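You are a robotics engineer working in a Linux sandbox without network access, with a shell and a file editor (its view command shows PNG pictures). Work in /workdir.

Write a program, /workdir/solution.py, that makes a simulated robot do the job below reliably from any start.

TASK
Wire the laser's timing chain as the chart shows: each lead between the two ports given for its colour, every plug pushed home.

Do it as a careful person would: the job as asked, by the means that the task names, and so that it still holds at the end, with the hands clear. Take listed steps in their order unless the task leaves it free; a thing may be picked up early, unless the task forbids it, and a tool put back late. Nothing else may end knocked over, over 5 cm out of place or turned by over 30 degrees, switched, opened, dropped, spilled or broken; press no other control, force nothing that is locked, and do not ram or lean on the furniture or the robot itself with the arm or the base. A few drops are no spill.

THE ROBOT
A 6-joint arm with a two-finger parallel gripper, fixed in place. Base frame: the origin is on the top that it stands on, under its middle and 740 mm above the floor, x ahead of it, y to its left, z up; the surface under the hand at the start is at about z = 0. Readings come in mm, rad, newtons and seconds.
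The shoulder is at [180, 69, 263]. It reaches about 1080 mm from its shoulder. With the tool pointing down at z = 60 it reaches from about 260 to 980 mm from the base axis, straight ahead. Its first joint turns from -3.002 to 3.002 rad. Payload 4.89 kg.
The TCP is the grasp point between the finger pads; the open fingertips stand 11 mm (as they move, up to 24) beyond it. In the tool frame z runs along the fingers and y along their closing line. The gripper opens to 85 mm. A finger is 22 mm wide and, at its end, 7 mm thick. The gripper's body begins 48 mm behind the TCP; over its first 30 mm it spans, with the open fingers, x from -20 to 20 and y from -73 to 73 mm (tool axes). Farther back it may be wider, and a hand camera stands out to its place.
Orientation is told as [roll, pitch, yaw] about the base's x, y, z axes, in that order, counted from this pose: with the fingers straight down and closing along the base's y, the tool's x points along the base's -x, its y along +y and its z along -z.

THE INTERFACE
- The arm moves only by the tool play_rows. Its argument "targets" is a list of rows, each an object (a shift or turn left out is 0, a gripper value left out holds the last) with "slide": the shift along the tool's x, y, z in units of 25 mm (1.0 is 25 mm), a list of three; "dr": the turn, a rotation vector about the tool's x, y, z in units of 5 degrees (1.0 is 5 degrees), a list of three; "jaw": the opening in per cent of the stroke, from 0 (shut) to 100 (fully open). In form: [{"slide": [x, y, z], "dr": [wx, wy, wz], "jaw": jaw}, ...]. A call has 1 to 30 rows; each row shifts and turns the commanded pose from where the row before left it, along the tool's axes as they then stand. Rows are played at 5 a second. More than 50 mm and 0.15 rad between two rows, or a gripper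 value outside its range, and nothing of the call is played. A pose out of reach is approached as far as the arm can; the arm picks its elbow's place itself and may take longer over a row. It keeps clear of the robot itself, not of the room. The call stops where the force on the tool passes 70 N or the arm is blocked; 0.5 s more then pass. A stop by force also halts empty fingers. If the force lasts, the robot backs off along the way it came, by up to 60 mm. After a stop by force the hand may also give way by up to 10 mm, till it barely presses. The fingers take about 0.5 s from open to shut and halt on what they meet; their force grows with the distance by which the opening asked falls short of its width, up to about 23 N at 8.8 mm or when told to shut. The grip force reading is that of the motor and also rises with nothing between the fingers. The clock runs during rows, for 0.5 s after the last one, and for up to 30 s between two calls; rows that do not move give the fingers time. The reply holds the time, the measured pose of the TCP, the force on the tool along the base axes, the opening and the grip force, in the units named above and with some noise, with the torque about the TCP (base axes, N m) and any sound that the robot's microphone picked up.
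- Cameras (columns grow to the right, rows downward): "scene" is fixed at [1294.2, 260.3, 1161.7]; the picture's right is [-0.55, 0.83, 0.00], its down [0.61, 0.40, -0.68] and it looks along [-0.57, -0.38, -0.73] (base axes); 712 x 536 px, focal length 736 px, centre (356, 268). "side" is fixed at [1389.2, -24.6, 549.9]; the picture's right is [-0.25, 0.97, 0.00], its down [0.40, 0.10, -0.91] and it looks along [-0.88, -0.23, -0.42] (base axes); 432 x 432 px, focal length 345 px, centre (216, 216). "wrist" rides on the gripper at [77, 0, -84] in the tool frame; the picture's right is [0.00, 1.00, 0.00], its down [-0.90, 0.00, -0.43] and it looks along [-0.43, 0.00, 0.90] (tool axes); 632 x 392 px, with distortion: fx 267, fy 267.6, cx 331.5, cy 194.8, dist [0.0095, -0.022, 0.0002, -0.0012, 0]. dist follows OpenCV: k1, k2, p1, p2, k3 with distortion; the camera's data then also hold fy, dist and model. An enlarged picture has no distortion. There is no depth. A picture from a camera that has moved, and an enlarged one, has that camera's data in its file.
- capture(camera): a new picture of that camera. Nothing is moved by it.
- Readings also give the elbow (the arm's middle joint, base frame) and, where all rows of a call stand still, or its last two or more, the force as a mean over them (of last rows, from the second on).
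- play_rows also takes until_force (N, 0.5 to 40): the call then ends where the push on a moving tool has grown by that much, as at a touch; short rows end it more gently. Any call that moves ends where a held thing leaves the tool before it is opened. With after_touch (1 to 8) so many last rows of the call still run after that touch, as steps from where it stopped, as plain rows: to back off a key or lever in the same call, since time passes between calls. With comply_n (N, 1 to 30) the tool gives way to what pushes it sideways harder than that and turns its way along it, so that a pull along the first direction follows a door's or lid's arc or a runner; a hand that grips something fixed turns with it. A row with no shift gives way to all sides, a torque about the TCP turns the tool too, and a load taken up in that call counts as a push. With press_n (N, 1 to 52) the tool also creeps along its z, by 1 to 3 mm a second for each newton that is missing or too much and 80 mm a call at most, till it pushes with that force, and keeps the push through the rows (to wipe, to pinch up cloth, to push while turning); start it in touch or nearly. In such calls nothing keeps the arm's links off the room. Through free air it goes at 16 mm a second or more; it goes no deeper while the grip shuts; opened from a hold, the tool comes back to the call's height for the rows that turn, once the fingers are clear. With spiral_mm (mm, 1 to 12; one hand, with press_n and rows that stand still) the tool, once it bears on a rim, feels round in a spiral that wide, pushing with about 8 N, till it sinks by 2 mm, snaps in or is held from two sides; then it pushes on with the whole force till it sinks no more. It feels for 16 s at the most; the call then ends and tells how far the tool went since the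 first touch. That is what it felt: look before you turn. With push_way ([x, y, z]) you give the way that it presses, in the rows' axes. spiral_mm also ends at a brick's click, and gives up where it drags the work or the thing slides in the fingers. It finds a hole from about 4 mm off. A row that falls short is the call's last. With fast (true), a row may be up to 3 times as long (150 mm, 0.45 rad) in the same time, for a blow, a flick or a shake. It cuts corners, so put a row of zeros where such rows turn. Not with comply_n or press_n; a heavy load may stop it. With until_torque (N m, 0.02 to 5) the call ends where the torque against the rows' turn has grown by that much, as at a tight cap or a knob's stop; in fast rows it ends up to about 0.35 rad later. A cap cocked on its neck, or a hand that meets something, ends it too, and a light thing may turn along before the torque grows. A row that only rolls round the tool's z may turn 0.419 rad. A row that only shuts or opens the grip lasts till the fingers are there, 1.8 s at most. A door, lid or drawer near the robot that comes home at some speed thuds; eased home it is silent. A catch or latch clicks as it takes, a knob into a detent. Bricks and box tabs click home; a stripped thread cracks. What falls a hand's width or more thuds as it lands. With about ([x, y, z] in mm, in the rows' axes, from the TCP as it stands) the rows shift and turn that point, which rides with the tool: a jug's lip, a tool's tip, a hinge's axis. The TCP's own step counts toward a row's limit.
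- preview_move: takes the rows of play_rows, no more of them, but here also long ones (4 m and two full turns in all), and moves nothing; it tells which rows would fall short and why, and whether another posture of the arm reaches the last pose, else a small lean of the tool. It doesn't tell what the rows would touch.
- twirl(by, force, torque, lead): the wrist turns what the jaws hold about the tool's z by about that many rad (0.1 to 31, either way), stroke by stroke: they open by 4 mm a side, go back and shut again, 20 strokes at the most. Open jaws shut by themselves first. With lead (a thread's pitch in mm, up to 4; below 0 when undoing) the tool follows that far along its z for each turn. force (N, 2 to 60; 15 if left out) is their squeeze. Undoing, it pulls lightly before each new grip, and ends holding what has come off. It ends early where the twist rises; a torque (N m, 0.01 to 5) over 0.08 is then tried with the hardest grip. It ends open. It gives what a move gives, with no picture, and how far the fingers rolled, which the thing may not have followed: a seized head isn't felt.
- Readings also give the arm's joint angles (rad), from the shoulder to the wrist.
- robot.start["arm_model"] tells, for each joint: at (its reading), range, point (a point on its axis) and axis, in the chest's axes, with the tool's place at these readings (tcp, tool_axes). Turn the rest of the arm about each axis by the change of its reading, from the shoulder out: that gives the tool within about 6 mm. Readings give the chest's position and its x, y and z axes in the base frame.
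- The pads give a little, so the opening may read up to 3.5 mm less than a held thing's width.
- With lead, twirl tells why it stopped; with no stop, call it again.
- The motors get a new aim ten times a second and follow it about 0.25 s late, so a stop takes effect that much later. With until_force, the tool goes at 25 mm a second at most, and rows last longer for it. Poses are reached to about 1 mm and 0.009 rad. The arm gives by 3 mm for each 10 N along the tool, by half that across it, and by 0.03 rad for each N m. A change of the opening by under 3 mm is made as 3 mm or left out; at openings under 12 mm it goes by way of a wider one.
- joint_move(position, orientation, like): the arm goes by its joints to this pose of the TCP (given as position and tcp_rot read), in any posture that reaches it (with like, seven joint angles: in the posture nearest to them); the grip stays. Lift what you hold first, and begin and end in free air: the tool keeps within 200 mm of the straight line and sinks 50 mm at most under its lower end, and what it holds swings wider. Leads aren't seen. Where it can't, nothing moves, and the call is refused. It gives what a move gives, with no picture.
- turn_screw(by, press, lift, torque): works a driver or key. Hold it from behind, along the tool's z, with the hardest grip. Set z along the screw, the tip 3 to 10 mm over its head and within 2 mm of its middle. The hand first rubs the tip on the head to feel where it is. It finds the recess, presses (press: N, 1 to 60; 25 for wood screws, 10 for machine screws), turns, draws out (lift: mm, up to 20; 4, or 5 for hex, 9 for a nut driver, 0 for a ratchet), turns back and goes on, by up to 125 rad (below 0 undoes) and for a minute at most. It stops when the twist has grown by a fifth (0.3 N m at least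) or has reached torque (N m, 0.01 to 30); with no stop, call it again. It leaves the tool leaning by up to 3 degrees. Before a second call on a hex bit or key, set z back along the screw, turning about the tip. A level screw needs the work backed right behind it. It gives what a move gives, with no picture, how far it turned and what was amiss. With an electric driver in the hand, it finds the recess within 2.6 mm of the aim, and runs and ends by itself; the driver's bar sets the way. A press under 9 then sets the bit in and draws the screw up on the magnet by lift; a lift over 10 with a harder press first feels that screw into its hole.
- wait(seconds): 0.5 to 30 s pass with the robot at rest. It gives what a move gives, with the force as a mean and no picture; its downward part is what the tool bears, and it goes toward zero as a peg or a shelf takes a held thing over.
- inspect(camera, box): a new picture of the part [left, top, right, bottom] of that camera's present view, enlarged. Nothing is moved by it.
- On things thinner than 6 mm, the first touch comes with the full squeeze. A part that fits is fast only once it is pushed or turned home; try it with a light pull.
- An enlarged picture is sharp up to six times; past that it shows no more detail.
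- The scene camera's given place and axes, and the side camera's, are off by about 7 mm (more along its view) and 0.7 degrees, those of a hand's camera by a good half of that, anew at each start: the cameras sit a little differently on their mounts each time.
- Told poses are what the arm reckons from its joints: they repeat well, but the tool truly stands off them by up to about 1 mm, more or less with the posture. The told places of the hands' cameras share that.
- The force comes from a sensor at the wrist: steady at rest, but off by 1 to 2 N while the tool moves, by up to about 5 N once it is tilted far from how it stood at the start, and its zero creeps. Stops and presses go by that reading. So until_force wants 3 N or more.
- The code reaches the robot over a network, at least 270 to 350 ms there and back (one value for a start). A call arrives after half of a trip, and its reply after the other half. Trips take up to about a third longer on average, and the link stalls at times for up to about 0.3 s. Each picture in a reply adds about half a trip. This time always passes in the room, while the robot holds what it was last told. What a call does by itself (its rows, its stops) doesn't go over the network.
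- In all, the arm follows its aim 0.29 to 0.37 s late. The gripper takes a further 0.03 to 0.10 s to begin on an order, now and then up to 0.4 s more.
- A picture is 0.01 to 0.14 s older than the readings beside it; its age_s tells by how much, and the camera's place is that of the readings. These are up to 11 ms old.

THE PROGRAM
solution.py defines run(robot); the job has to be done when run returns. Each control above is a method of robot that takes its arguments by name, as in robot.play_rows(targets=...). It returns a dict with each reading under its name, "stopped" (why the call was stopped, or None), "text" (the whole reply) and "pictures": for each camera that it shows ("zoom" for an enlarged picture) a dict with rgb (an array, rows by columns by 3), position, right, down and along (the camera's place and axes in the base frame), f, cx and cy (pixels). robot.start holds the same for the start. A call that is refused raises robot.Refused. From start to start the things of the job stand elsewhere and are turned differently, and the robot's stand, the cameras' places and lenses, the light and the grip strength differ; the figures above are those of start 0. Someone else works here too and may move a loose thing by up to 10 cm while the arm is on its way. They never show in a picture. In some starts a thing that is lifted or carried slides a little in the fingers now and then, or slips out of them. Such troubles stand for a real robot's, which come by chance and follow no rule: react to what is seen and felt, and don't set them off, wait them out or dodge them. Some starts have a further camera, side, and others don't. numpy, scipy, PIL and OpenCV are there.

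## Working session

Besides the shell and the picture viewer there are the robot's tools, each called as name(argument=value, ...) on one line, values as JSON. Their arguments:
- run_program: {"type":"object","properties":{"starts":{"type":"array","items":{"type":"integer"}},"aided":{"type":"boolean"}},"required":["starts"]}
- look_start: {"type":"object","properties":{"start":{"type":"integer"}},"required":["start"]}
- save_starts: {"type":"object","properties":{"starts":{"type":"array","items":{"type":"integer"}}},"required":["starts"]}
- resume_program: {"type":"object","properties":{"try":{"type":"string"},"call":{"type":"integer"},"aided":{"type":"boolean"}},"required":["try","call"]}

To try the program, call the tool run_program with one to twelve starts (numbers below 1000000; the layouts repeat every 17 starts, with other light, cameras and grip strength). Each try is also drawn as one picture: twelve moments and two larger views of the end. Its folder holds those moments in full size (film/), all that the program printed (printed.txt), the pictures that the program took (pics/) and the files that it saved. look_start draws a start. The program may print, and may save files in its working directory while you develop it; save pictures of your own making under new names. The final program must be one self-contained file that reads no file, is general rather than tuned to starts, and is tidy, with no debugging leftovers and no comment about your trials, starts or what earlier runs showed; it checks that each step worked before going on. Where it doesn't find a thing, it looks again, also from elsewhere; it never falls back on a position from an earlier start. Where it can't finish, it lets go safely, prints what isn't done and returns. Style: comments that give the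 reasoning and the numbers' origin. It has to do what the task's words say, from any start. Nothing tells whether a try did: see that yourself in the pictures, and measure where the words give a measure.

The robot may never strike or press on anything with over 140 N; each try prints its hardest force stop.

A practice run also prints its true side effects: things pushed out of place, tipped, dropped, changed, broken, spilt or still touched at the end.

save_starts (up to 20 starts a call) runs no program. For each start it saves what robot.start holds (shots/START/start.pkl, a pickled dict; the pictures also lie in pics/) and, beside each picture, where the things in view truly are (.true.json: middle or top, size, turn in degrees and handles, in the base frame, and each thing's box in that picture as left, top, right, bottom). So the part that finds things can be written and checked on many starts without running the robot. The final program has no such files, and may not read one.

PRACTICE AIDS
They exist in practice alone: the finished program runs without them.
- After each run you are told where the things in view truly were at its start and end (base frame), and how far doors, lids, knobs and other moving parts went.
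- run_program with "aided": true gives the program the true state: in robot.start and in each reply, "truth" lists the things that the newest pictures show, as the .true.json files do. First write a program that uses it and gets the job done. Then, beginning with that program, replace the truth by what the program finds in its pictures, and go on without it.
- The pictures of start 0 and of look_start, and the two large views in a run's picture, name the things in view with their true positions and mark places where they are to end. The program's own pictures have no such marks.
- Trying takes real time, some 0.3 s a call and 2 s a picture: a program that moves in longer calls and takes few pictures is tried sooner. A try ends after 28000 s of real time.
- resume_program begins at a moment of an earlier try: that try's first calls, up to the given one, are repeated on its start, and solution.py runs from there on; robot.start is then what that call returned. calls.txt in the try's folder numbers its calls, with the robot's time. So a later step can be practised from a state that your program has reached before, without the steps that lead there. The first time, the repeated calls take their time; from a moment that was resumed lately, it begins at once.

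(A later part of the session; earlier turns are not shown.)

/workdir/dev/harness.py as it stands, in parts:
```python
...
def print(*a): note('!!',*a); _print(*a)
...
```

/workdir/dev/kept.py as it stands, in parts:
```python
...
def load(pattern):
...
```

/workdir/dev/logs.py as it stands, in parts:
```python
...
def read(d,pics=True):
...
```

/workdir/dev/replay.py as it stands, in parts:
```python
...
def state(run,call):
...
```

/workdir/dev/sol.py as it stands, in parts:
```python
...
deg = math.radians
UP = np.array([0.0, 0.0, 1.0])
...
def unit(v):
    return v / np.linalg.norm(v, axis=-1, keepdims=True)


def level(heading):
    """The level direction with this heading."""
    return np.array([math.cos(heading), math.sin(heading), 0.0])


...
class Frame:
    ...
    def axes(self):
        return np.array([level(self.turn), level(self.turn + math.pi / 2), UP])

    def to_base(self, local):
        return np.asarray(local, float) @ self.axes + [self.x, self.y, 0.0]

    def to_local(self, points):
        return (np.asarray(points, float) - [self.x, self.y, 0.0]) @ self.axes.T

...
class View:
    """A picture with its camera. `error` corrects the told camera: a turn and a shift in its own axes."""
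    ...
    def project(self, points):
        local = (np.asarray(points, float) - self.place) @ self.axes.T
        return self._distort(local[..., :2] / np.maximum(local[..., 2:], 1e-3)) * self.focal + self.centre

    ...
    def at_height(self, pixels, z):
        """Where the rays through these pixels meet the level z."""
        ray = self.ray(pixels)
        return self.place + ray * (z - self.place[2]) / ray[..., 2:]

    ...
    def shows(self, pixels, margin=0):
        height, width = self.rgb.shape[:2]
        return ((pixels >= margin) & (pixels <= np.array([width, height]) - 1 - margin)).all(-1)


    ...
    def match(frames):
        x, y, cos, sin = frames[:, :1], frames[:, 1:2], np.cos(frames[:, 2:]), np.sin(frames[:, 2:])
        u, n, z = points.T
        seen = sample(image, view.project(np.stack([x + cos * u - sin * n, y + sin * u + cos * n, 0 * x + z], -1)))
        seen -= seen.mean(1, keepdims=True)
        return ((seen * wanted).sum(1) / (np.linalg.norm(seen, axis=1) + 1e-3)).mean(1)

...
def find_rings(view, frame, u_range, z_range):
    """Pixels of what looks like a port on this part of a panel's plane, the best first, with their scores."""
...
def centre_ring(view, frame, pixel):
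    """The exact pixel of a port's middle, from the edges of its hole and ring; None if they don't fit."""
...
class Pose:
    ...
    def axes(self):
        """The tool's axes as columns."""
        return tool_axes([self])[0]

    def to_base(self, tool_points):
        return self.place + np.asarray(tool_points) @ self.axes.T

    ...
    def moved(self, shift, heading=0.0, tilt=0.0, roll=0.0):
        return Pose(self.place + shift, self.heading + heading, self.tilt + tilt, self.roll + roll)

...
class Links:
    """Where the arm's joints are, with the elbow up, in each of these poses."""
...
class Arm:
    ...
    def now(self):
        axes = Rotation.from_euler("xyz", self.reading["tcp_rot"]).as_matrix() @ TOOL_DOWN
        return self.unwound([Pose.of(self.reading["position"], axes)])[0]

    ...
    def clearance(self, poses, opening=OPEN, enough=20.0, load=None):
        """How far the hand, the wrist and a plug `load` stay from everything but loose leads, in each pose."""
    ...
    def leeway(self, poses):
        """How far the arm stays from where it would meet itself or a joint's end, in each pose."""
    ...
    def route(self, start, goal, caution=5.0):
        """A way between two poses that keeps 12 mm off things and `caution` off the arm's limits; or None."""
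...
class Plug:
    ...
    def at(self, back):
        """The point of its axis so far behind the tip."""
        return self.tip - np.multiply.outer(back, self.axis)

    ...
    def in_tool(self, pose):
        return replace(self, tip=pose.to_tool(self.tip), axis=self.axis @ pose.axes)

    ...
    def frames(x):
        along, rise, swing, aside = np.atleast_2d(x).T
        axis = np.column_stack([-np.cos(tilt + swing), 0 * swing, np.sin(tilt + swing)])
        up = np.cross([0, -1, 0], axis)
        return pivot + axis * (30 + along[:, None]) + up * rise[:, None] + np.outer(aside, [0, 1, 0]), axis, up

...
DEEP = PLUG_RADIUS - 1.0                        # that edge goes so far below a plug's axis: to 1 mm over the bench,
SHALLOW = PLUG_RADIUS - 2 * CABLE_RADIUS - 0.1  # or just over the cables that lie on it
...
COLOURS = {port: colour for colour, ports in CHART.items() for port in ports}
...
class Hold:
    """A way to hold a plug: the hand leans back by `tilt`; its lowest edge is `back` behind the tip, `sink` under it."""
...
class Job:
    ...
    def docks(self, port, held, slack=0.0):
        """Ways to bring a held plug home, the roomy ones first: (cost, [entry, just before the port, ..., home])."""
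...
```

View /workdir/dev/m1.png

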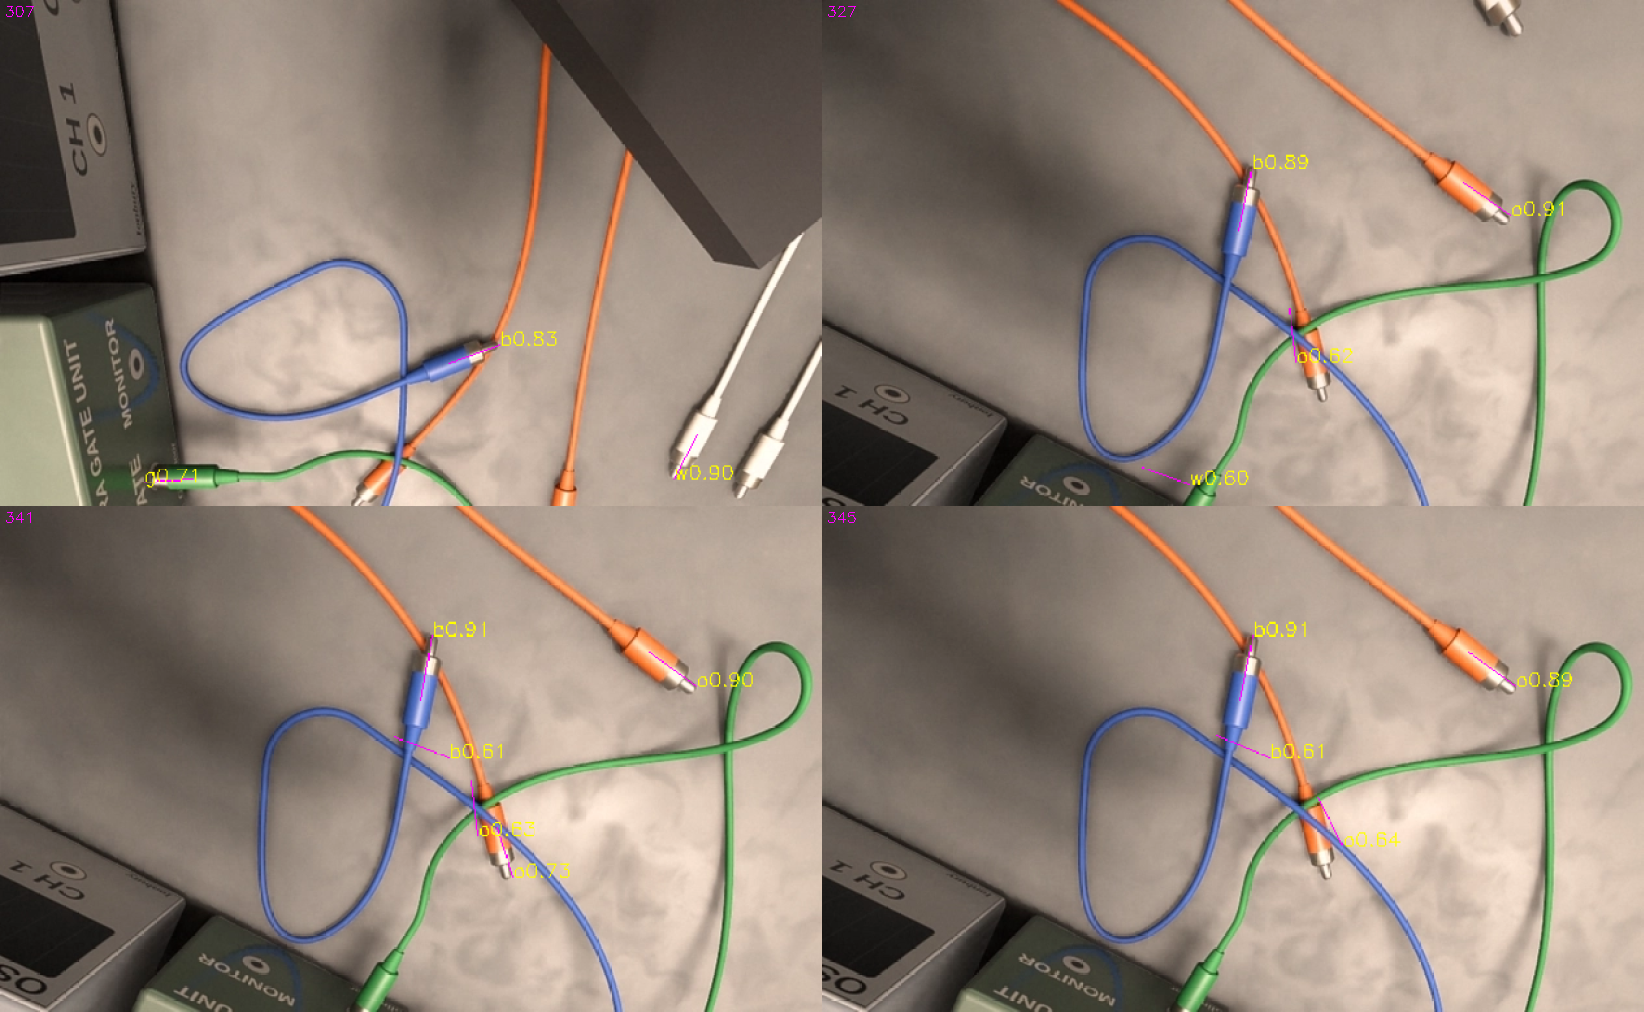

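```bash
cd /workdir/dev; cat kept.py; grep survey ../runs/038_start2013/notes.txt; cat > t47.py <<'E'
import json,cv2,numpy as np,sys,glob
from kept import *
np.set_printoptions(precision=1,suppress=True,linewidth=200)
k=load('038_start2013')[0]; bench=k['bench']; v=k['view']
err=np.concatenate([Rotation.from_matrix(v.axes@v.told_axes.T).as_rotvec(),v.told_axes@(v.place-v.told_place)])
d='../runs/037_start2013/pics/'
def V(n):
    p=json.load(open(d+'%03d_zoom.json'%n)); p['rgb']=cv2.imread(d+'%03d_zoom.png'%n)[...,::-1].copy(); return View(p,err)
panel=bench.frames['oscilloscope']; print(panel,math.degrees(panel.turn))
for n in sorted(int(f.split('/')[-1].split('_')[0]) for f in glob.glob(d+'*zoom.json')):
    if n>900: break
    v=V(n)
    if not v.shows(v.project(panel.to_base([[5,0,40],[60,0,40]])),5).any(): continue
    if v.place[2]>280 : continue
    r=find_rings(v,panel,(-70,90),(10,70))
    print(n,[panel.to_local(v.at_height(p,bench.port_height))[:2] for p,s in r[:3] if s>0.75])
E
python3 t47.py
```

```text
import sys; sys.path.insert(0,'/workdir/dev')
from sol import *
import pickle, glob
np.set_printoptions(precision=2,suppress=True,linewidth=200)
def load(pattern):
    out=[]
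    for d in sorted(glob.glob('/workdir/runs/'+pattern)):
        with open(d+'/kept.pkl','rb') as f:
            while True:
                try: tag,call,cast,p,v,frames,ph=pickle.load(f)
                except Exception: break
                w=View.__new__(View); w.__dict__.update(v); w.rgb=cv2.imdecode(v['rgb'],1); w.pose=Pose(**v['pose'])
                b=Bench(Frame(0,0,0)); b.frames={k:Frame(**x) for k,x in frames.items()}; b.port_height=ph
                out.append(dict(run=d.split('/')[-1],tag=tag,call=call,cast=cast,plug=Plug(**p),view=w,bench=b))
    return out
[27] survey [ 0.15 -0.16 -0.08] [-0.7 -0.   9.8] 39.6 31 0.2 []
Frame(x=np.float64(145.6701923974789), y=np.float64(-269.3983990066875), turn=np.float64(-0.20091620197666607)) -11.511650409060973
5 [array([5. , 0.6]), array([-49.9,   0.6]), array([59.8,  0.6])]
30 [array([4.7, 0.2]), array([59.6,  0.2]), array([-50.2,   0.2])]
33 [array([60. ,  0.1]), array([5. , 0.1]), array([-49.9,   0.1])]
255 []
275 [array([ 5.1, -0.2])]
278 []
420 [array([ 5.2, -0.9])]
438 [array([ 7.8, -2. ])]
450 [array([ 7.9, -3.1])]
461 [array([ 7.5, -3.2])]
470 [array([ 7.9, -3.3])]
489 [array([ 9.9, -8.4])]
504 []
511 [array([ 15. , -12.4]), array([ 69.5, -15.7]), array([-47.6,  11.9])]
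514 [array([ 14.3, -12.5])]
516 [array([ 14.5, -12.2])]
519 [array([ 14.7, -12.4])]
521 []
553 []
571 []
586 []
600 []
611 []
620 []
630 []
638 [array([ 69.7, -15.9]), array([ 14.5, -12.6]), array([-48.8,  12.2])]
641 [array([ 14.4, -12.3])]
643 [array([ 15.1, -12.2])]
646 [array([ 14.8, -12.3])]
648 []
690 []
707 []
722 []
736 []
749 []
761 []
774 []
782 [array([ 14.7, -12.7]), array([ 69.2, -15.6]), array([-48.1,  12. ])]
785 [array([ 14.2, -12.6])]
787 [array([ 14.7, -12.1])]
790 [array([ 14.9, -12.6])]
792 []
822 []
836 []
850 []
865 []
879 []
893 []
```

```bash
cd /workdir/dev; cat exp_l7c.py | head -60; grep -A6 "white CH 2" ../runs/038_start2013/notes.txt ../runs/038_start3016/notes.txt ../runs/038_start3033/notes.txt | cut -c24-260; grep -h "push" ../runs/038_start3016/notes.txt | cut -c1-250
```

```text
import re
def run(robot):
    arm = Arm(robot); bench = survey(arm); job = Job(arm, bench); arm.grip(13)
    port='TRIG'; P=bench.panel(port); print(bench.port(port), math.degrees(P.turn), arm.width)
    def pose(tilt,roll,gap,sink=2.4,off=(0,0,0)): return job.at_port(port,Hold(tilt,38,sink).plug('red'),deg(roll),gap,off)
    print(arm.travel([pose(20,-50,20,off=(170,40,60))],5))
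    def ok(p,tilt,roll,sink):
        way=arm.unwound([pose(tilt,roll,-30,sink,(120,0,0)),pose(tilt,roll,-30,sink)])
        steps=steps_along(arm.now,way,60,0.3)+arm.unwound([p])
        return not robot.preview_move(targets=rows_for(arm.now,steps)).get('would fall short')
    for sink in (2.4,4.0):
      for tilt in (16,22):
        line=''
        for roll in (-68,-72,-76,-80,-84):
            gaps=np.arange(-30,20,0.5); ps=[pose(tilt,roll,g,sink) for g in gaps]
            l=arm.leeway(ps); hi=gaps[::-1][np.argmax(l[::-1]>=0)]
            a,b=hi-6,hi+10
            for _ in range(5):
                m=(a+b)/2
                if ok(pose(tilt,roll,m,sink),tilt,roll,sink): a=m
                else: b=m
            line+='%-14s'%('%.1f|%.1f'%(hi,a))
        print(sink,'%3d'%tilt,line)
    print(arm.move([pose(18,-62,15,off=(120,0,30))]))
    for roll in (-72,-78,-84):
        dzs=np.arange(-10,30,0.25); c=arm.clearance([pose(18,roll,10,off=(70,0,d)) for d in dzs],13); d0=dzs[np.argmax(c>=0)]
        print(arm.move([pose(18,roll,10,off=(70,0,25)),pose(18,roll,10,off=(70,0,d0))],step=10)); arm.rest(); z=arm.force; out=''
        for dz in np.arange(d0-1.5,d0-20,-1.5):
            p=pose(18,roll,10,off=(70,0,dz))
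            arm.reading=robot.play_rows(targets=rows_for(arm.now,arm.unwound([p]))+[{},{}])
            f=(arm.force-z)@P.axes.T; out+=' %.1f/%.0f'%(arm.now.to_base(Hold(18,38,2.4).plug('red').tip)[2]-bench.port_height,f[2])
            if np.linalg.norm(f)>4: break
        print('down',roll,'model',d0,out,arm.reading['ft_torque'])
        arm.move([pose(18,roll,10,off=(70,0,25))],step=10)
    arm.move([pose(18,-60,20,off=(120,20,50))],step=10)
otes.txt:[368] == white CH 2 [-160.  366.] 105 0.86 {'orange'}
otes.txt-[369]   laying [-162.  365.   25.] to [-86. 169.  27.] -55 1 skew 0 r 6.5 {'orange'}
otes.txt:[378] == white CH 2 [-84. 164.] 51 0.86 {'orange'}
otes.txt-[382]   measured [ 460.6 -140.1    6.5] -2.4 2 [1.   1.   1.   1.   0.92 1.   0.93]
otes.txt-[385]   hold Hold(tilt=20, back=38, sink=5.5) 0 0
otes.txt-[394]   held [0.3 0.1 0.5] 0.0 0.49 12.8 31.0
otes.txt-[395]   ports [[2.6, -0.0, 1.0]]
otes.txt-[396]   start [2.7 1.7 0.9] [2.6 3.  1. ] 0.0 [5. 5.] None False
otes.txt-[409]   push True 1.8/0 0.6/0 -0.8/1 -2.9/1 -3.8/2 -5.5/5 -6.1/8 -7.3/8 -8.0/11 -8.5/15 -11.9/9 -13.0/11 -13.1/17 [ 1. 17.  3.]

otes.txt:[409] == white CH 2 [-161.  365.] 105 0.85 {'orange'}
otes.txt-[410]   laying [-163.  365.   25.] to [-84. 170.  27.] -55 1 skew 0 r 6.5 {'orange'}
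otes.txt-[416] !! white lead to CH 2: the lead is caught
otes.txt:[420] == white CH 2 [-74. 159.] 51 0.85 {'orange'}
otes.txt-[424]   measured [ 468.9 -144.9    8.9] -9.3 2 [0.95 1.   1.   0.92 0.96 0.71 0.93]
otes.txt-[425]   hold Hold(tilt=27, back=38, sink=5.5) 0 0
otes.txt-[432]   held [ 0.3 -0.4 -0.4] 0.0 0.45 12.7 30.0
otes.txt-[432]   ports [[1.8, 0.0, 0.2]]
otes.txt-[433]   start [1.4 3.7 0.5] [1.8 3.  0.2] 0.0 [5. 5.] None False
otes.txt-[445]   push True 3.7/0 1.7/-0 -0.3/-0 -1.1/2 -2.7/3 -4.0/5 -5.0/9 -6.0/12 -6.9/15 -10.3/9 -10.8/13 -10.8/17 [ 2. 17.  3.]

otes.txt:[339] == white CH 2 [-152.  378.] 117 0.92 
otes.txt-[339]   laying [-153.  377.   25.] to [-105.  319.   27.] -18 1 skew 0 r 6.5 set()
otes.txt:[348] == white CH 2 [-101.  321.] 99 0.9 {'orange'}
otes.txt-[352]   measured [443.1  15.9   5.8] 1.2 2 [1.   1.   0.73 1.   0.88 1.   1.  ]
otes.txt-[356]   hold Hold(tilt=20, back=38, sink=5.5) 0 0
otes.txt-[366]   held [-0.1  0.2 -0.7] 1.1 0.54 12.8 29.6
otes.txt-[367]   ports [[2.3, 0.0, 0.7]]
otes.txt-[368]   start [1.7 3.  0.4] [2.3 3.  0.7] 0.0 [5. 5.] None False
otes.txt-[380]   push True 2.9/0 1.7/0 -0.3/0 -2.2/1 -2.9/3 -4.3/5 -5.5/7 -6.1/9 -6.9/13 -9.8/10 -11.5/11 -11.4/15 [ 1. 15. -1.]
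[59]   push True 3.6/0 2.1/-0 0.1/2 -0.9/4 -1.9/6 -3.0/8 -3.6/11 -4.6/14 -8.0/10 -8.6/10 -8.6/17 [ 0. 17.  3.]
[92]   push True 3.2/0 1.6/-0 -0.0/1 -1.4/2 -2.1/4 -3.0/6 -4.1/8 -4.7/11 -5.3/13 -5.8/15 -9.7/11 -9.8/15 [-1. 15.  2.]
[121]   push True 3.1/0 1.7/0 -0.3/1 -1.1/3 -2.0/6 -2.9/8 -3.8/10 -4.2/12 -4.9/15 -8.9/10 -8.9/13 -9.1/18 [ 0. 18.  2.]
[150]   push True 3.2/0 1.3/-0 -0.9/1 -1.3/3 -2.4/6 -3.7/7 -4.1/9 -4.8/12 -5.4/15 -9.4/10 -9.5/13 -9.6/16 [-0. 16.  1.]
[181]   push True 3.5/0 2.3/0 0.0/1 -1.2/3 -2.2/5 -2.9/7 -3.8/10 -4.6/12 -5.1/15 -8.7/9 -9.1/13 -8.8/19 [ 1. 19.  2.]
[206]   push False 0.5/0 0.5/4 0.5/9 0.2/14 [ 1. 14.  2.]
[215]   push False 1.0/0 -0.4/1 -0.4/6 -0.3/12 -0.6/15 [ 1. 15.  2.]
[223]   push False 0.9/0 -0.1/2 -0.1/8 -0.2/13 [ 1. 13.  2.]
[232]   push False 1.0/0 0.3/2 0.2/7 0.2/11 -0.3/18 [ 2. 18.  2.]
[241]   push False 0.7/0 -0.2/3 -0.4/8 -0.3/12 -0.9/18 [ 3. 18.  2.]
[256]   push False 1.5/0 -0.7/1 -1.1/3 -2.2/5 -3.3/7 -4.1/11 -4.5/14 -4.9/19 -5.5/23 -10.0/16 -12.2/16 [ 3. 16.  6.]
[299]   push True 0.8/0 -1.2/0 -2.0/3 -3.1/5 -4.3/7 -5.0/10 -5.8/13 -6.3/15 -10.1/9 -10.3/14 [-0. 14.  4.]
[335]   push True 2.9/0 1.4/0 0.2/1 -1.5/3 -2.3/5 -3.2/7 -4.2/10 -4.8/12 -8.0/9 -9.2/10 -9.3/15 [ 1. 15.  1.]
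[375]   push True 3.7/0 1.6/-0 0.4/1 -1.3/3 -2.3/5 -3.0/7 -4.1/10 -4.5/13 -7.7/13 -8.8/9 -9.3/12 -9.4/17 [ 0. 17.  1.]
[403]   push True 2.7/0 1.2/0 0.1/2 -1.0/4 -2.4/7 -2.8/8 -3.5/12 -4.5/15 -8.2/9 -8.4/12 -8.4/17 [-1. 17.  3.]
[445]   push True 3.7/0 1.7/-0 -0.3/-0 -1.1/2 -2.7/3 -4.0/5 -5.0/9 -6.0/12 -6.9/15 -10.3/9 -10.8/13 -10.8/17 [ 2. 17.  3.]
[525]   push True 2.3/0 1.1/0 -0.0/2 -1.1/4 -1.8/7 -2.9/8 -3.6/11 -4.7/14 -8.2/10 -8.9/11 -8.8/16 [ 1. 16.  3.]
[557]   push True 2.7/0 1.4/-0 -0.2/-0 -1.9/1 -3.4/2 -4.6/4 -5.6/6 -6.4/9 -6.8/12 -9.8/10 -11.6/9 -11.6/16 [-1. 16.  3.]
```

```bash
cd /workdir/dev; cat > t49.py <<'E'
from kept import *
import logs
np.set_printoptions(precision=1,suppress=True,linewidth=200)
for run in sys.argv[1:]:
    ks=load(run); bench=ks[0]['bench']
    L=logs.read(run,False)
    last={}
    for i,(n,kw,rep) in enumerate(L):
        if isinstance(rep,dict) and rep.get('truth'):
            for t in rep['truth']:
                if 'plug' in t['name']:
                    m=np.array(t['middle'])
                    for port in COLOURS:
                        if COLOURS[port] in t['name']:
                            d=(m-bench.port(port))@bench.panel(port).axes.T-[0,17,0]
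                            if np.abs(d).max()<15: last.setdefault(port,[]).append((i,d))
    print(run,' '.join(f"{p}:{v[-1][1][0]:.0f},{v[-1][1][1]:.0f}" for p,v in last.items()))
E
python3 t49.py $(ls ../runs | grep -e ^036 -e ^038)
```

```text
Traceback (most recent call last):
  File "/workdir/dev/t49.py", line 12, in <module>
    m=np.array(t['middle'])
               ~^^^^^^^^^^
KeyError: 'middle'
```

```bash
cd /workdir/dev; python3 - <<'E'
import logs
L=logs.read('038_start2013',False)
print(L[0][2]['truth'][:4]); print({t['name'] for n,k,r in L if isinstance(r,dict) for t in r.get('truth',[])})
E
```

```text
[{'name': 'green lead', 'centre': [838.0, -11.0, 3.0], 'corners': [[705.0, 17.0, 6.0], [703.0, -26.0, 6.0], [955.0, -33.0, 2.0], [956.0, 1.0, 2.0]], 'top_z': 6.0}, {'name': 'green plug', 'centre': [681.0, 18.0, 7.0], 'size': [13.0, 13.0, 52.0], 'yaw': -82.0, 'tilt': 90, 'foot_top_z': [0.0, 13.0]}, {'name': 'green plug', 'centre': [679.0, -25.0, 7.0], 'size': [13.0, 13.0, 52.0], 'yaw': 77.0, 'tilt': 90, 'foot_top_z': [0.0, 13.0]}, {'name': 'white lead', 'centre': [245.0, -24.0, 3.0], 'corners': [[363.0, 52.0, 6.0], [130.0, -56.0, 2.0], [146.0, -86.0, 2.0], [374.0, 8.0, 7.0]], 'top_z': 7.0}]
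{'red lead', 'orange plug', 'red plug', 'green lead', 'white lead', 'green plug', 'yellow lead', 'orange lead', 'yellow plug', 'white plug', 'blue lead'}
```

```bash
cd /workdir/dev; sed -i "s/t\['middle'\]/t['centre']/" t49.py; python3 t49.py $(ls ../runs | grep -e ^036 -e ^038)
```

```text
036_start361 Q-SWITCH:-0,-2 B:-1,-2 A:-0,-2 LAMP:-1,-2 C:-0,-1 GATE:-1,-1 E:-1,-1 CH 2:0,-1 MONITOR:-1,-2 CH 1:-1,-0
036_start39 MONITOR:-2,-1 CH 1:-2,-0 B:-1,-0 Q-SWITCH:-1,-1 E:-2,-0 CH 2:-1,-0 C:-2,-0 GATE:-2,-1 LAMP:-1,-0 A:-2,-0
036_start53 B:-0,-1 Q-SWITCH:-0,-1 A:-0,-1 LAMP:-0,-1 C:-0,-1 GATE:-0,-0 E:-0,-1 CH 2:-0,-0 MONITOR:-0,-0 CH 1:-0,-0
036_start55 Q-SWITCH:-1,0 B:-1,-0 A:-0,0 LAMP:-0,0 C:-1,-0 GATE:0,-1 E:-1,0 CH 2:1,-1 MONITOR:-1,-1 CH 1:0,-1
036_start58 B:1,-1 Q-SWITCH:1,-1 A:1,-1 LAMP:1,-1 C:1,-1 GATE:1,-1 E:1,-1 CH 2:0,-1 MONITOR:1,-1 CH 1:0,-1
036_start70 B:0,-0 Q-SWITCH:0,-0 E:0,-0 CH 2:-0,-0 C:1,-0 GATE:0,0 A:0,-0 LAMP:0,-0 MONITOR:0,-0 CH 1:-0,-0
036_start87 B:-0,1 Q-SWITCH:-0,1 MONITOR:-0,-0 CH 1:1,1 A:-0,1 LAMP:-0,1 E:-0,0 CH 2:1,1 C:-0,1 GATE:-0,0
036_start89 Q-SWITCH:0,0 B:-0,0 A:-0,0 LAMP:0,1 C:0,1 GATE:0,-1 E:-0,0 CH 2:1,-1 MONITOR:-1,-1 CH 1:1,-0
036_start90 MONITOR:1,-2 CH 1:0,-1 B:2,-0 Q-SWITCH:1,-1 E:1,-1 CH 2:0,-1 C:1,-1 GATE:1,-1 A:1,-0 LAMP:2,0
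036_start92 B:-0,-1 Q-SWITCH:-0,-1 A:-0,-1 LAMP:-0,-1 C:-0,-1 GATE:-0,-1 E:-0,-1 CH 2:0,-2 MONITOR:-0,-1 CH 1:0,-2
038_start2010 Q-SWITCH:-0,1 B:-0,-0 C:0,1 GATE:0,-1 A:0,0 LAMP:0,1 E:1,-0 CH 2:1,-1 MONITOR:-0,-1 CH 1:1,0
038_start2013 B:0,-1 Q-SWITCH:0,-1 A:0,-1 LAMP:0,-1 C:0,-1 GATE:0,-1 E:0,-1 CH 2:2,-4 CH 1:2,-4 MONITOR:0,-1
038_start3013 Q-SWITCH:0,-1 B:0,-0 A:-0,-1 LAMP:0,-1 C:0,-0 GATE:-0,0 E:-0,-0 CH 2:1,-1 MONITOR:-0,-1 CH 1:1,-1
038_start3016 B:1,1 Q-SWITCH:1,1 A:1,1 LAMP:1,1 C:1,1 GATE:1,1 E:1,1 CH 2:2,-1 MONITOR:1,1 CH 1:2,-1
038_start3030 Q-SWITCH:1,-1 B:0,-0 A:1,-0 LAMP:0,-1 C:0,-0 GATE:0,-0 E:1,-1 CH 2:1,-1 MONITOR:0,-1 CH 1:1,0
038_start3033 B:-0,0 Q-SWITCH:-0,-0 A:-0,-0 LAMP:-0,-0 C:-0,0 GATE:-0,0 E:-0,0 CH 2:2,-2 MONITOR:-0,0 CH 1:2,-3
```

```bash
cd /workdir/dev; cat > t50.py <<'E'
from kept import *
np.set_printoptions(precision=1,suppress=True,linewidth=200)
for run in sys.argv[1:]:
  ks=load(run); bench=ks[0]['bench']; panel=bench.frames['oscilloscope']; print(run)
  for k in ks:
    v=k['view']
    if not v.shows(v.project(panel.to_base([[5,0,40],[60,0,40]])),5).any() or k['tag']=='down': continue
    r=[centre_ring(v,panel,p) for p,s in find_rings(v,panel,(-10,75),(25,55))[:2]]
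    r=[panel.to_local(v.at_height(p,bench.port_height))[:2] for p in r if p is not None]
    if r: print('  ',k['call'],k['tag'],r)
E
python3 t50.py 038_start2013 038_start3033 038_start3016; sed -n '/blue TRIG/,/white CH 2/p' ../runs/038_start2013/notes.txt | cut -c1-220
```

```text
038_start2013
   255 seated [array([ 6.4, -2.5])]
   394 before [array([ 6.9, -2.7])]
   416 seated [array([61.6, -3.1])]
   419 seated [array([61.2, -3.2])]
   424 seated [array([61.9, -3.2])]
   449 before [array([61.7, -3.5])]
038_start3033
   241 seated [array([ 6.5, -2.5])]
   366 before [array([ 6.9, -1.6])]
   386 seated [array([61.4, -3. ])]
   389 seated [array([61.5, -3.2])]
   395 seated [array([61.4, -2.6])]
   451 before [array([61.8, -2.1])]
038_start3016
   265 seated [array([ 6.5, -1.6])]
   270 seated [array([ 6. , -2.2])]
   306 seated [array([ 6.3, -1.7])]
   432 before [array([ 6.6, -0.7])]
   544 before [array([61. , -1.9])]
[192] == blue TRIG [-20.  75.] 21 0.98 
[196]   measured [ 524.6 -228.2    6.1] 1.3 2 [1.   1.   1.   1.   0.81 0.57 0.93]
[197]   hold Hold(tilt=17, back=32.5, sink=2.4) 0 0
[203] !! blue lead to TRIG: the port can't be reached with the plug held so
[207] == blue TRIG [-19.  74.] 21 0.98 
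[211]   measured [ 525.6 -229.7    5.8] 0.8 2 [1.   1.   1.   1.   0.88 0.86 1.  ]
[212]   hold Hold(tilt=17, back=32.5, sink=2.4) 0 0
[219]   held [ 0.9  0.1 -1.4] 3.5 0.44 12.8 30.8
[219]   ports []
[220]   start [ 1.8  1.4 -0.3] [1.3 1.  0. ] -4.8 [1.5 1.6] None False
[232]   push False 1.5/0 -0.2/0 -1.4/3 -2.9/4 -3.8/6 -4.8/7 -5.7/11 -6.5/13 -9.4/9 -10.9/12 -11.8/16 -14.1/17 [-1. 17.  2.]
[235]   held [-0.3  0.2 -1.4] 2.0 0.44 12.8 31.2
[236]   start [1.4 0.6 0.1] [1.3 1.  0. ] -5.0 [0.9 1.5] None False
[248]   push True 0.6/0 -1.3/0 -2.1/0 -3.6/3 -4.7/5 -5.1/7 -7.0/10 -7.4/12 -10.4/10 -11.7/9 -11.7/14 -12.2/20 [ 3. 20.  3.]
[253]   sits TRIG [ 0.2 -2.6  0.3] [0.09 0.09 0.08 0.5  0.62 0.29 0.71]
[253]   sits TRIG [ 3.   6.4 -2.5] [0.55 0.27 0.   0.33 0.69 0.14 0.29]
[255]   sits TRIG [ 1.5 -1.9 -0.1] [0.73 0.64 1.   0.   0.   0.   0.  ]
[257] == green C [136. 280.] -93 0.98 
[262]   measured [681.7 -24.4   6.1] 0.3 2 [0.95 1.   1.   0.96 0.73 1.   0.93]
[264]   hold Hold(tilt=20, back=38, sink=5.5) 0 0
[272]   held [0.8 0.2 1. ] 0.4 0.59 12.8 31.3
[272]   ports [[0.1, -0.0, 0.1]]
[273]   start [ 0.1  3.4 -0.1] [0.1 3.  0.1] 0.0 [5. 5.] None False
[286]   push True 3.4/0 1.2/-0 -0.3/-0 -1.6/0 -2.9/2 -4.1/5 -5.2/6 -5.8/8 -6.5/11 -9.5/10 -10.5/9 -11.5/14 -11.5/16 [ 2. 16. -0.]
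[290]   sits C [ 0.4 -0.4  0. ] [1.   1.   1.   0.92 0.85 0.71 1.  ]
[304] == green GATE [105. 452.] -165 0.98 
[308]   measured [650.4 148.2   6.2] 0.6 2 [0.91 1.   0.92 1.   0.88 0.86 1.  ]
[308]   hold Hold(tilt=20, back=38, sink=5.5) 0 0
[315]   held [ 0.2  0.  -0.1] 0.7 0.58 12.8 30.7
[315]   ports [[-0.2, -0.0, 0.4], [0.0, 0.0, 0.3]]
[316]   start [-0.2  3.5  0.5] [0.  3.  0.3] 0.0 [5. 5.] None False
[329]   push True 3.3/0 2.0/1 -0.3/-0 -1.6/1 -3.1/4 -4.1/6 -4.8/7 -5.9/10 -6.2/12 -6.9/15 -10.9/11 -10.9/14 -10.9/18 [ 1. 18.  2.]
[333]   sits GATE [ 0.3 -0.8  0.5] [0.91 1.   1.   1.   0.77 1.   1.  ]
[335] == white E [-152.  320.] 114 0.93 {'orange'}
[340]   measured [393.4  17.    6.4] 1.0 2 [1.   1.   0.77 1.   0.88 1.   1.  ]
[341]   hold Hold(tilt=8, back=44, sink=5.5) 0 0
[349]   held [ 0.1  0.2 -0.6] 1.4 0.52 12.8 30.7
[349]   ports [[0.1, -0.0, 0.4]]
[350]   start [-0.1  3.2  0.7] [0.1 3.  0.4] 0.0 [5. 5.] None False
[362]   push True 3.2/0 1.8/0 -0.6/-1 -0.8/2 -2.5/4 -3.4/6 -4.8/7 -5.3/10 -6.0/13 -9.0/11 -10.6/11 -10.5/15 [ 3. 15.  2.]
[366]   sits E [ 0.4 -1.   0.4] [1.   1.   1.   1.   0.92 0.86 0.86]
[368] == white CH 2 [-160.  366.] 105 0.86 {'orange'}
```

```bash
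cd /workdir/dev; cat > t51.py <<'E'
from replay import *
import logs
np.set_printoptions(precision=1,suppress=True,linewidth=200)
for run,call,mid,pitch,hold in (('038_start3013',319,[117.5,-331.8,7.8],-2.8,Hold(16,44,DEEP)),('038_start2013',201,[524.6,-228.2,6.1],1.3,Hold(17,32.5,SHALLOW))):
    L=logs.read(run,False)
    for i in range(call-4,call+4): print(i,L[i][0],L[i][2].get('position'),L[i][2].get('tcp_rot'),L[i][2].get('grip_width'),L[i][2]['text'][:150] if L[i][0]=='preview_move' else '')
    job=state(run,call); arm=job.arm; row=job.bench.row
    plug=max([p for p in job.loose if p.colour=='blue'],key=lambda p:-math.dist(p.middle,mid))
    axis=level(plug.heading)*math.cos(deg(pitch))+UP*math.sin(deg(pitch)); exact=Plug('blue',np.array(mid)+29*axis,axis)
    lying=exact.in_tool(arm.now); ax=unit(lying.axis*[1,0,1]); held=Plug('blue',lying.at(31.)*[1,0,1]+31*ax,ax); ideal=hold.plug('blue')
    print(held.tip,math.degrees(math.asin(held.axis[2])),ideal.tip,math.degrees(math.asin(ideal.axis[2])))
    arm.held=held
    for h in (held,ideal):
      for c,(entry,*rest) in itertools.islice(job.docks('TRIG',h,5),8):
        print('  ',round(c,1),round(math.degrees(entry.roll)),bool(arm.route(arm.now.moved(59*UP),entry)),arm.leeway([entry]+rest),arm.clearance([entry]+rest,load=h),Links(arm,[arm.now,entry]).twist)
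      print()
E
python3 t51.py
```

```text
315 preview_move None None None every row is in reach
316 preview_move None None None every row is in reach
317 play_rows [112.3, -341.0, 68.7] [0.005, -0.223, 1.04] 22.5 
318 play_rows [114.0, -340.4, 28.7] [-0.002, -0.229, 1.044] 22.5 
319 play_rows [114.0, -340.4, 28.6] [0.002, -0.238, 1.042] 12.8 
320 play_rows [113.7, -341.3, 32.7] [0.002, -0.238, 1.042] 12.8 
321 play_rows [113.7, -341.3, 32.7] [0.002, -0.238, 1.042] 18.9 
322 preview_move None None None every row is in reach
costs {'TRIG': 15.5, 'CH 2': 6.0, 'MONITOR': 1.0, 'CH 1': 3.0} {'CH 2': {'TRIG'}, 'CH 1': {'CH 2', 'TRIG'}}
[-31.9   0.   30.6] 16.46590767239249 [-32.8   0.   30.8] 16.0
   9.5 -65 False [19.2  8.4 12.2] [13.  3. -9.] [-2.9  0.9]
   9.5 -65 False [16.1  8.4 12.2] [ 6.  3. -9.] [-2.9  0.9]
   13.0 -60 False [6.1 2.2 3.4] [ 6.  8. -9.] [-2.9  0.5]
   13.5 -60 False [24.3  2.2  3.4] [20.  8. -9.] [-2.9  0.9]
   15.0 -60 False [23.3  4.3  3.4] [13.  3. -9.] [-2.9  0.8]
   15.0 -60 False [21.   4.3  3.4] [ 6.  3. -9.] [-2.9  0.8]
   13.5 -65 False [13.2  4.9 12.2] [ 6.  8. -9.] [-2.9  0.6]
   14.0 -65 False [20.4  4.9 12.2] [20.  8. -9.] [-2.9  1. ]

   9.5 -65 False [19.9  9.  12.5] [13.  3. -9.] [-2.9  1. ]
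   9.5 -65 False [16.6  9.  12.5] [ 6.  3. -9.] [-2.9  0.9]
   13.0 -60 False [6.7 2.8 4.2] [ 6.  8. -9.] [-2.9  0.5]
   13.5 -60 False [24.9  2.8  4.2] [20.  8. -9.] [-2.9  0.9]
   15.0 -60 False [23.9  5.   4.2] [13.  3. -9.] [-2.9  0.9]
   15.0 -60 False [21.5  5.   4.2] [ 6.  3. -9.] [-2.9  0.8]
   13.5 -65 False [13.3  5.5 12.5] [ 6.  8. -9.] [-2.9  0.6]
   14.0 -65 False [21.1  5.5 12.5] [20.  8. -9.] [-2.9  1. ]

197 preview_move None None None every row is in reach
198 play_rows [524.7, -227.9, 70.9] [-0.002, -0.32, -1.195] 19.5 
199 play_rows [524.1, -227.7, 30.0] [-0.002, -0.318, -1.196] 19.5 
200 play_rows [524.0, -227.7, 30.0] [-0.002, -0.318, -1.196] 12.8 
201 play_rows [524.1, -227.7, 33.8] [-0.002, -0.318, -1.196] 12.8 
202 preview_move None None None would fall short: row 15 (row 15: the arm would meet the robot's body; short by 11.0 mm and 0.017 rad; another posture of the arm reaches the last pos
203 preview_move None None None would fall short: row 15 (row 15: the arm would meet the robot's body; short by 11.0 mm and 0.017 rad; another posture of the arm reaches the last pos
204 play_rows [524.2, -227.7, 33.9] [-0.002, -0.318, -1.196] 18.9 
costs {'TRIG': 12.5, 'CH 2': 5.0, 'MONITOR': 1.0, 'CH 1': 2.0} {'CH 2': {'TRIG'}, 'CH 1': {'CH 2', 'TRIG'}}
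[-19.7   0.   35. ] 16.92109533911495 [-20.8   0.   31.2] 17.0
   9 -71 True [32.3  7.8  1.1  1. ] [10.  3.  1. -9.] [0.5 1.3]

   9 -71 True [31.9  4.9 -0.6 -0.1] [10.  3.  1. -9.] [0.5 1.3]
```

```bash
cd /workdir/runs/037_start2010; python3 - <<'E'
import json,glob,numpy as np,cv2
L=[]
for f in sorted(glob.glob('pics/*zoom.json'), key=lambda s:int(s.split('/')[1].split('_')[0])):
    d=json.load(open(f)); n=int(f.split('/')[1].split('_')[0])
    if abs(d['f']-d['f'])==0 and d['position'][2]>285: L.append(n)
print(L)
E
```

```text
[38, 40, 43, 45, 48, 92, 111, 122, 156, 168, 185, 222, 257, 282, 316, 318, 356, 387, 425, 462, 464, 496, 526, 586, 588, 590, 592, 594, 596, 598, 602]
```

```bash
cd /workdir/runs/037_start2010; python3 - <<'E'
import cv2,numpy as np
ims=[]
for n in (168,185,222,257,282,316,318,586,602):
    im=cv2.imread('pics/%03d_zoom.png'%n); im=cv2.resize(im,(560,347)); cv2.putText(im,str(n),(5,20),0,0.7,(0,255,255),2); ims.append(im)
cv2.imwrite('/workdir/dev/m1.png',np.vstack([np.hstack(ims[i:i+3]) for i in (0,3,6)]))
E
```

```text
(no output)
```

View /workdir/dev/m1.png

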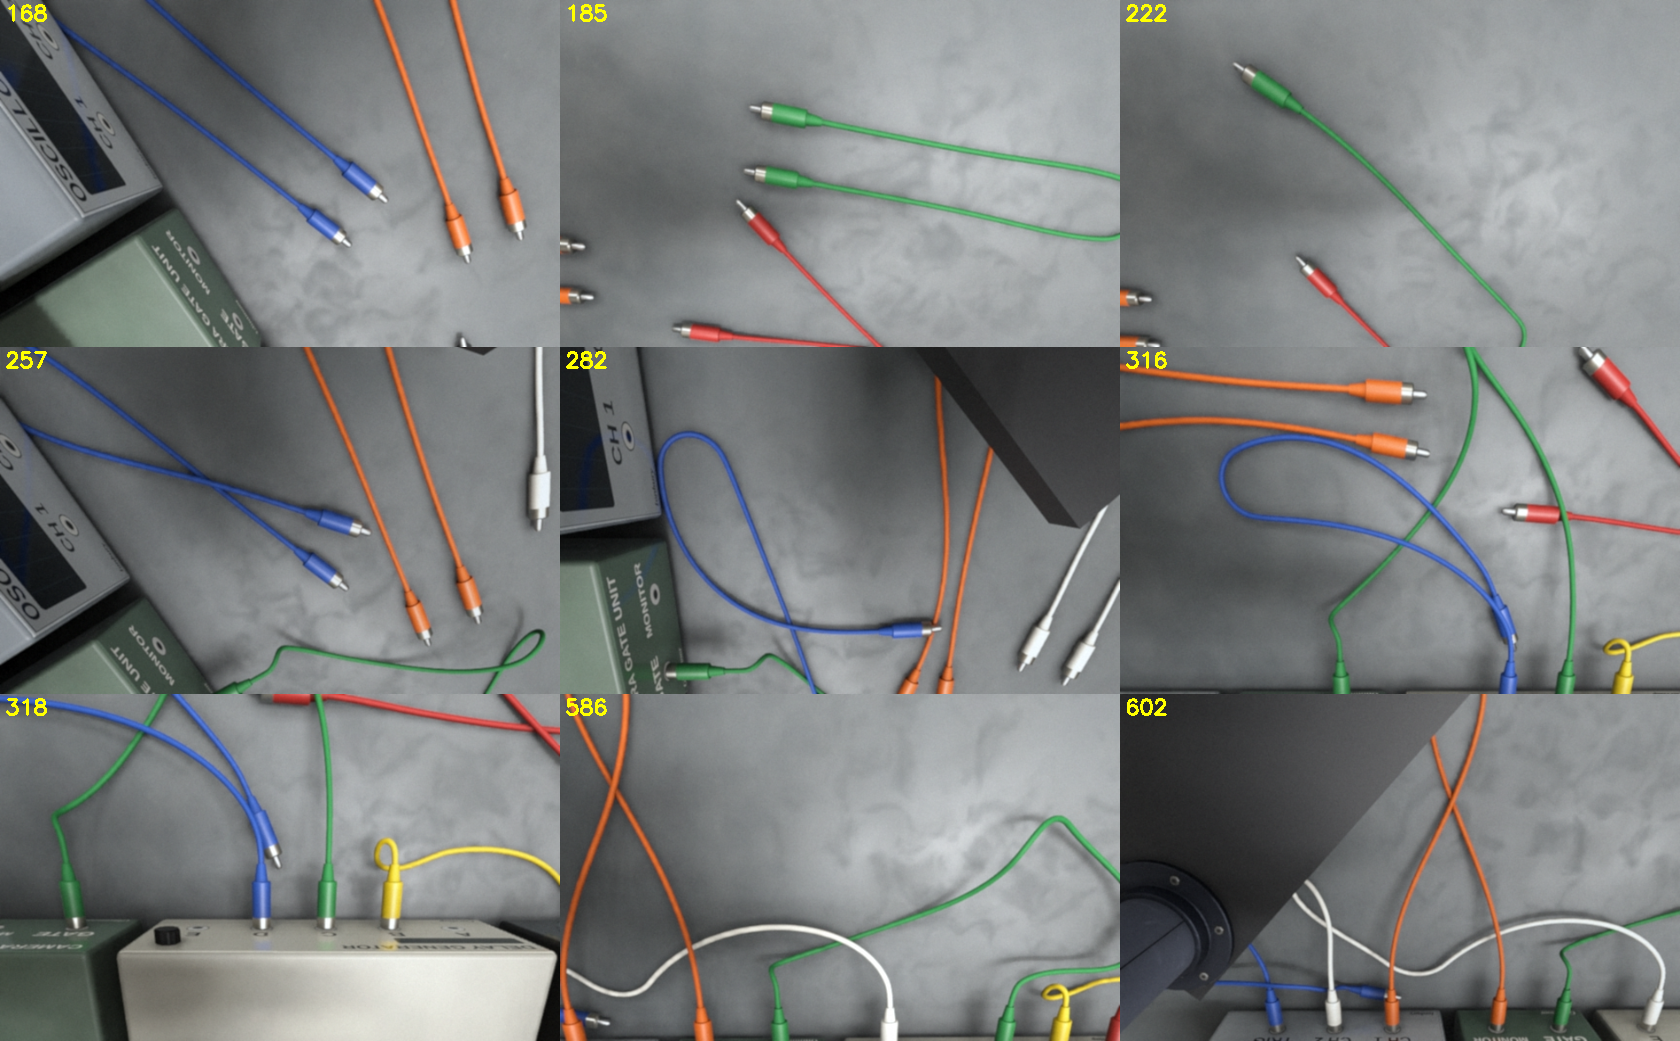

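```bash
cd /workdir/dev; cat > t52.py <<'E'
import logs,sys,numpy as np,re
for run in sys.argv[1:]:
    L=logs.read(run,False); out=[]
    notes=[(int(m[1]),m[2]) for l in open(f'../runs/{run}/notes.txt') if (m:=re.match(r'\[(\d+)\] == (\w+ [A-Z12 -]+?) \[',l))]
    prev=None
    for i,(n,kw,rep) in enumerate(L):
        if isinstance(rep,dict) and 'position' in rep:
            if n=='play_rows' and 'until_force' in kw and rep['stopped'] and 10<rep['grip_width']<14:
                f=np.array(rep['ft_force']); what=[t for c,t in notes if c<=i][-1]
                out.append(f"{i}:{what} d{np.linalg.norm(np.subtract(rep['position'],prev['position'])):.0f} F{np.round(f).astype(int).tolist()}")
            prev=rep
    print(run[9:],' | '.join(out).replace(', ',','))
E
python3 t52.py $(ls ../runs | grep -e ^036 -e ^038); python3 - <<'E'
import sys; sys.path.insert(0,'/workdir/dev')
import logs
L=logs.read('038_start3016',False)
print([r['text'] for n,k,r in L if isinstance(r,dict) and r.get('stopped')][0][:600])
E
```

```text
361 
39 
53 
55 775:orange MONITOR d106 F[-2,-1,2]
58 
70 
87 
89 370:blue TRIG d290 F[-1,5,0] | 468:blue TRIG d213 F[-1,6,1] | 579:blue TRIG d145 F[-1,7,1] | 622:blue TRIG d128 F[-1,6,0] | 909:white CH 2 d316 F[0,4,-1]
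90 
92 234:blue TRIG d428 F[3,0,4]
2010 348:blue TRIG d196 F[-2,0,-4]
2013 
3013 508:orange CH 1 d115 F[0,1,-1] | 509:orange CH 1 d5 F[0,1,-1] | 531:orange CH 1 d66 F[0,0,-1] | 532:orange CH 1 d7 F[0,-2,-2] | 533:orange CH 1 d30 F[-2,-4,-3] | 534:orange CH 1 d3 F[-2,-6,-2]
3016 415:white CH 2 d211 F[0,0,1] | 416:white CH 2 d0 F[0,0,1]
3030 180:blue D d47 F[0,0,2] | 181:blue D d0 F[0,-1,2]
3033 
clock: 825.2
position: [460.9, -136.3, 34.4]
tcp_rot: [0.007, 0.006, -0.691]
ft_force: [0.4, 0.0, 1.1]
ft_torque: [0.0, 0.01, 0.01]
grip_width: 12.7
gripper_force: 29.8
joint angles: [-0.653, 0.433, 0.0, 2.388, 2.815, 1.564, 0.038]
elbow: [206.0, -103.0, 649.0]
joints allow a turn about the tool's z of: [2.967, -2.967]
chest position: [-0.0, -0.2, 263.0]
chest axes: [[1.0, 0.0, 0.0], [0.0, 1.0, 0.0], [0.0, 0.0, 1.0]]
stopped in row 19: the force on the tool changed by as much as was asked; the commanded pose now lies on the row's line, as far along as the tool got
```

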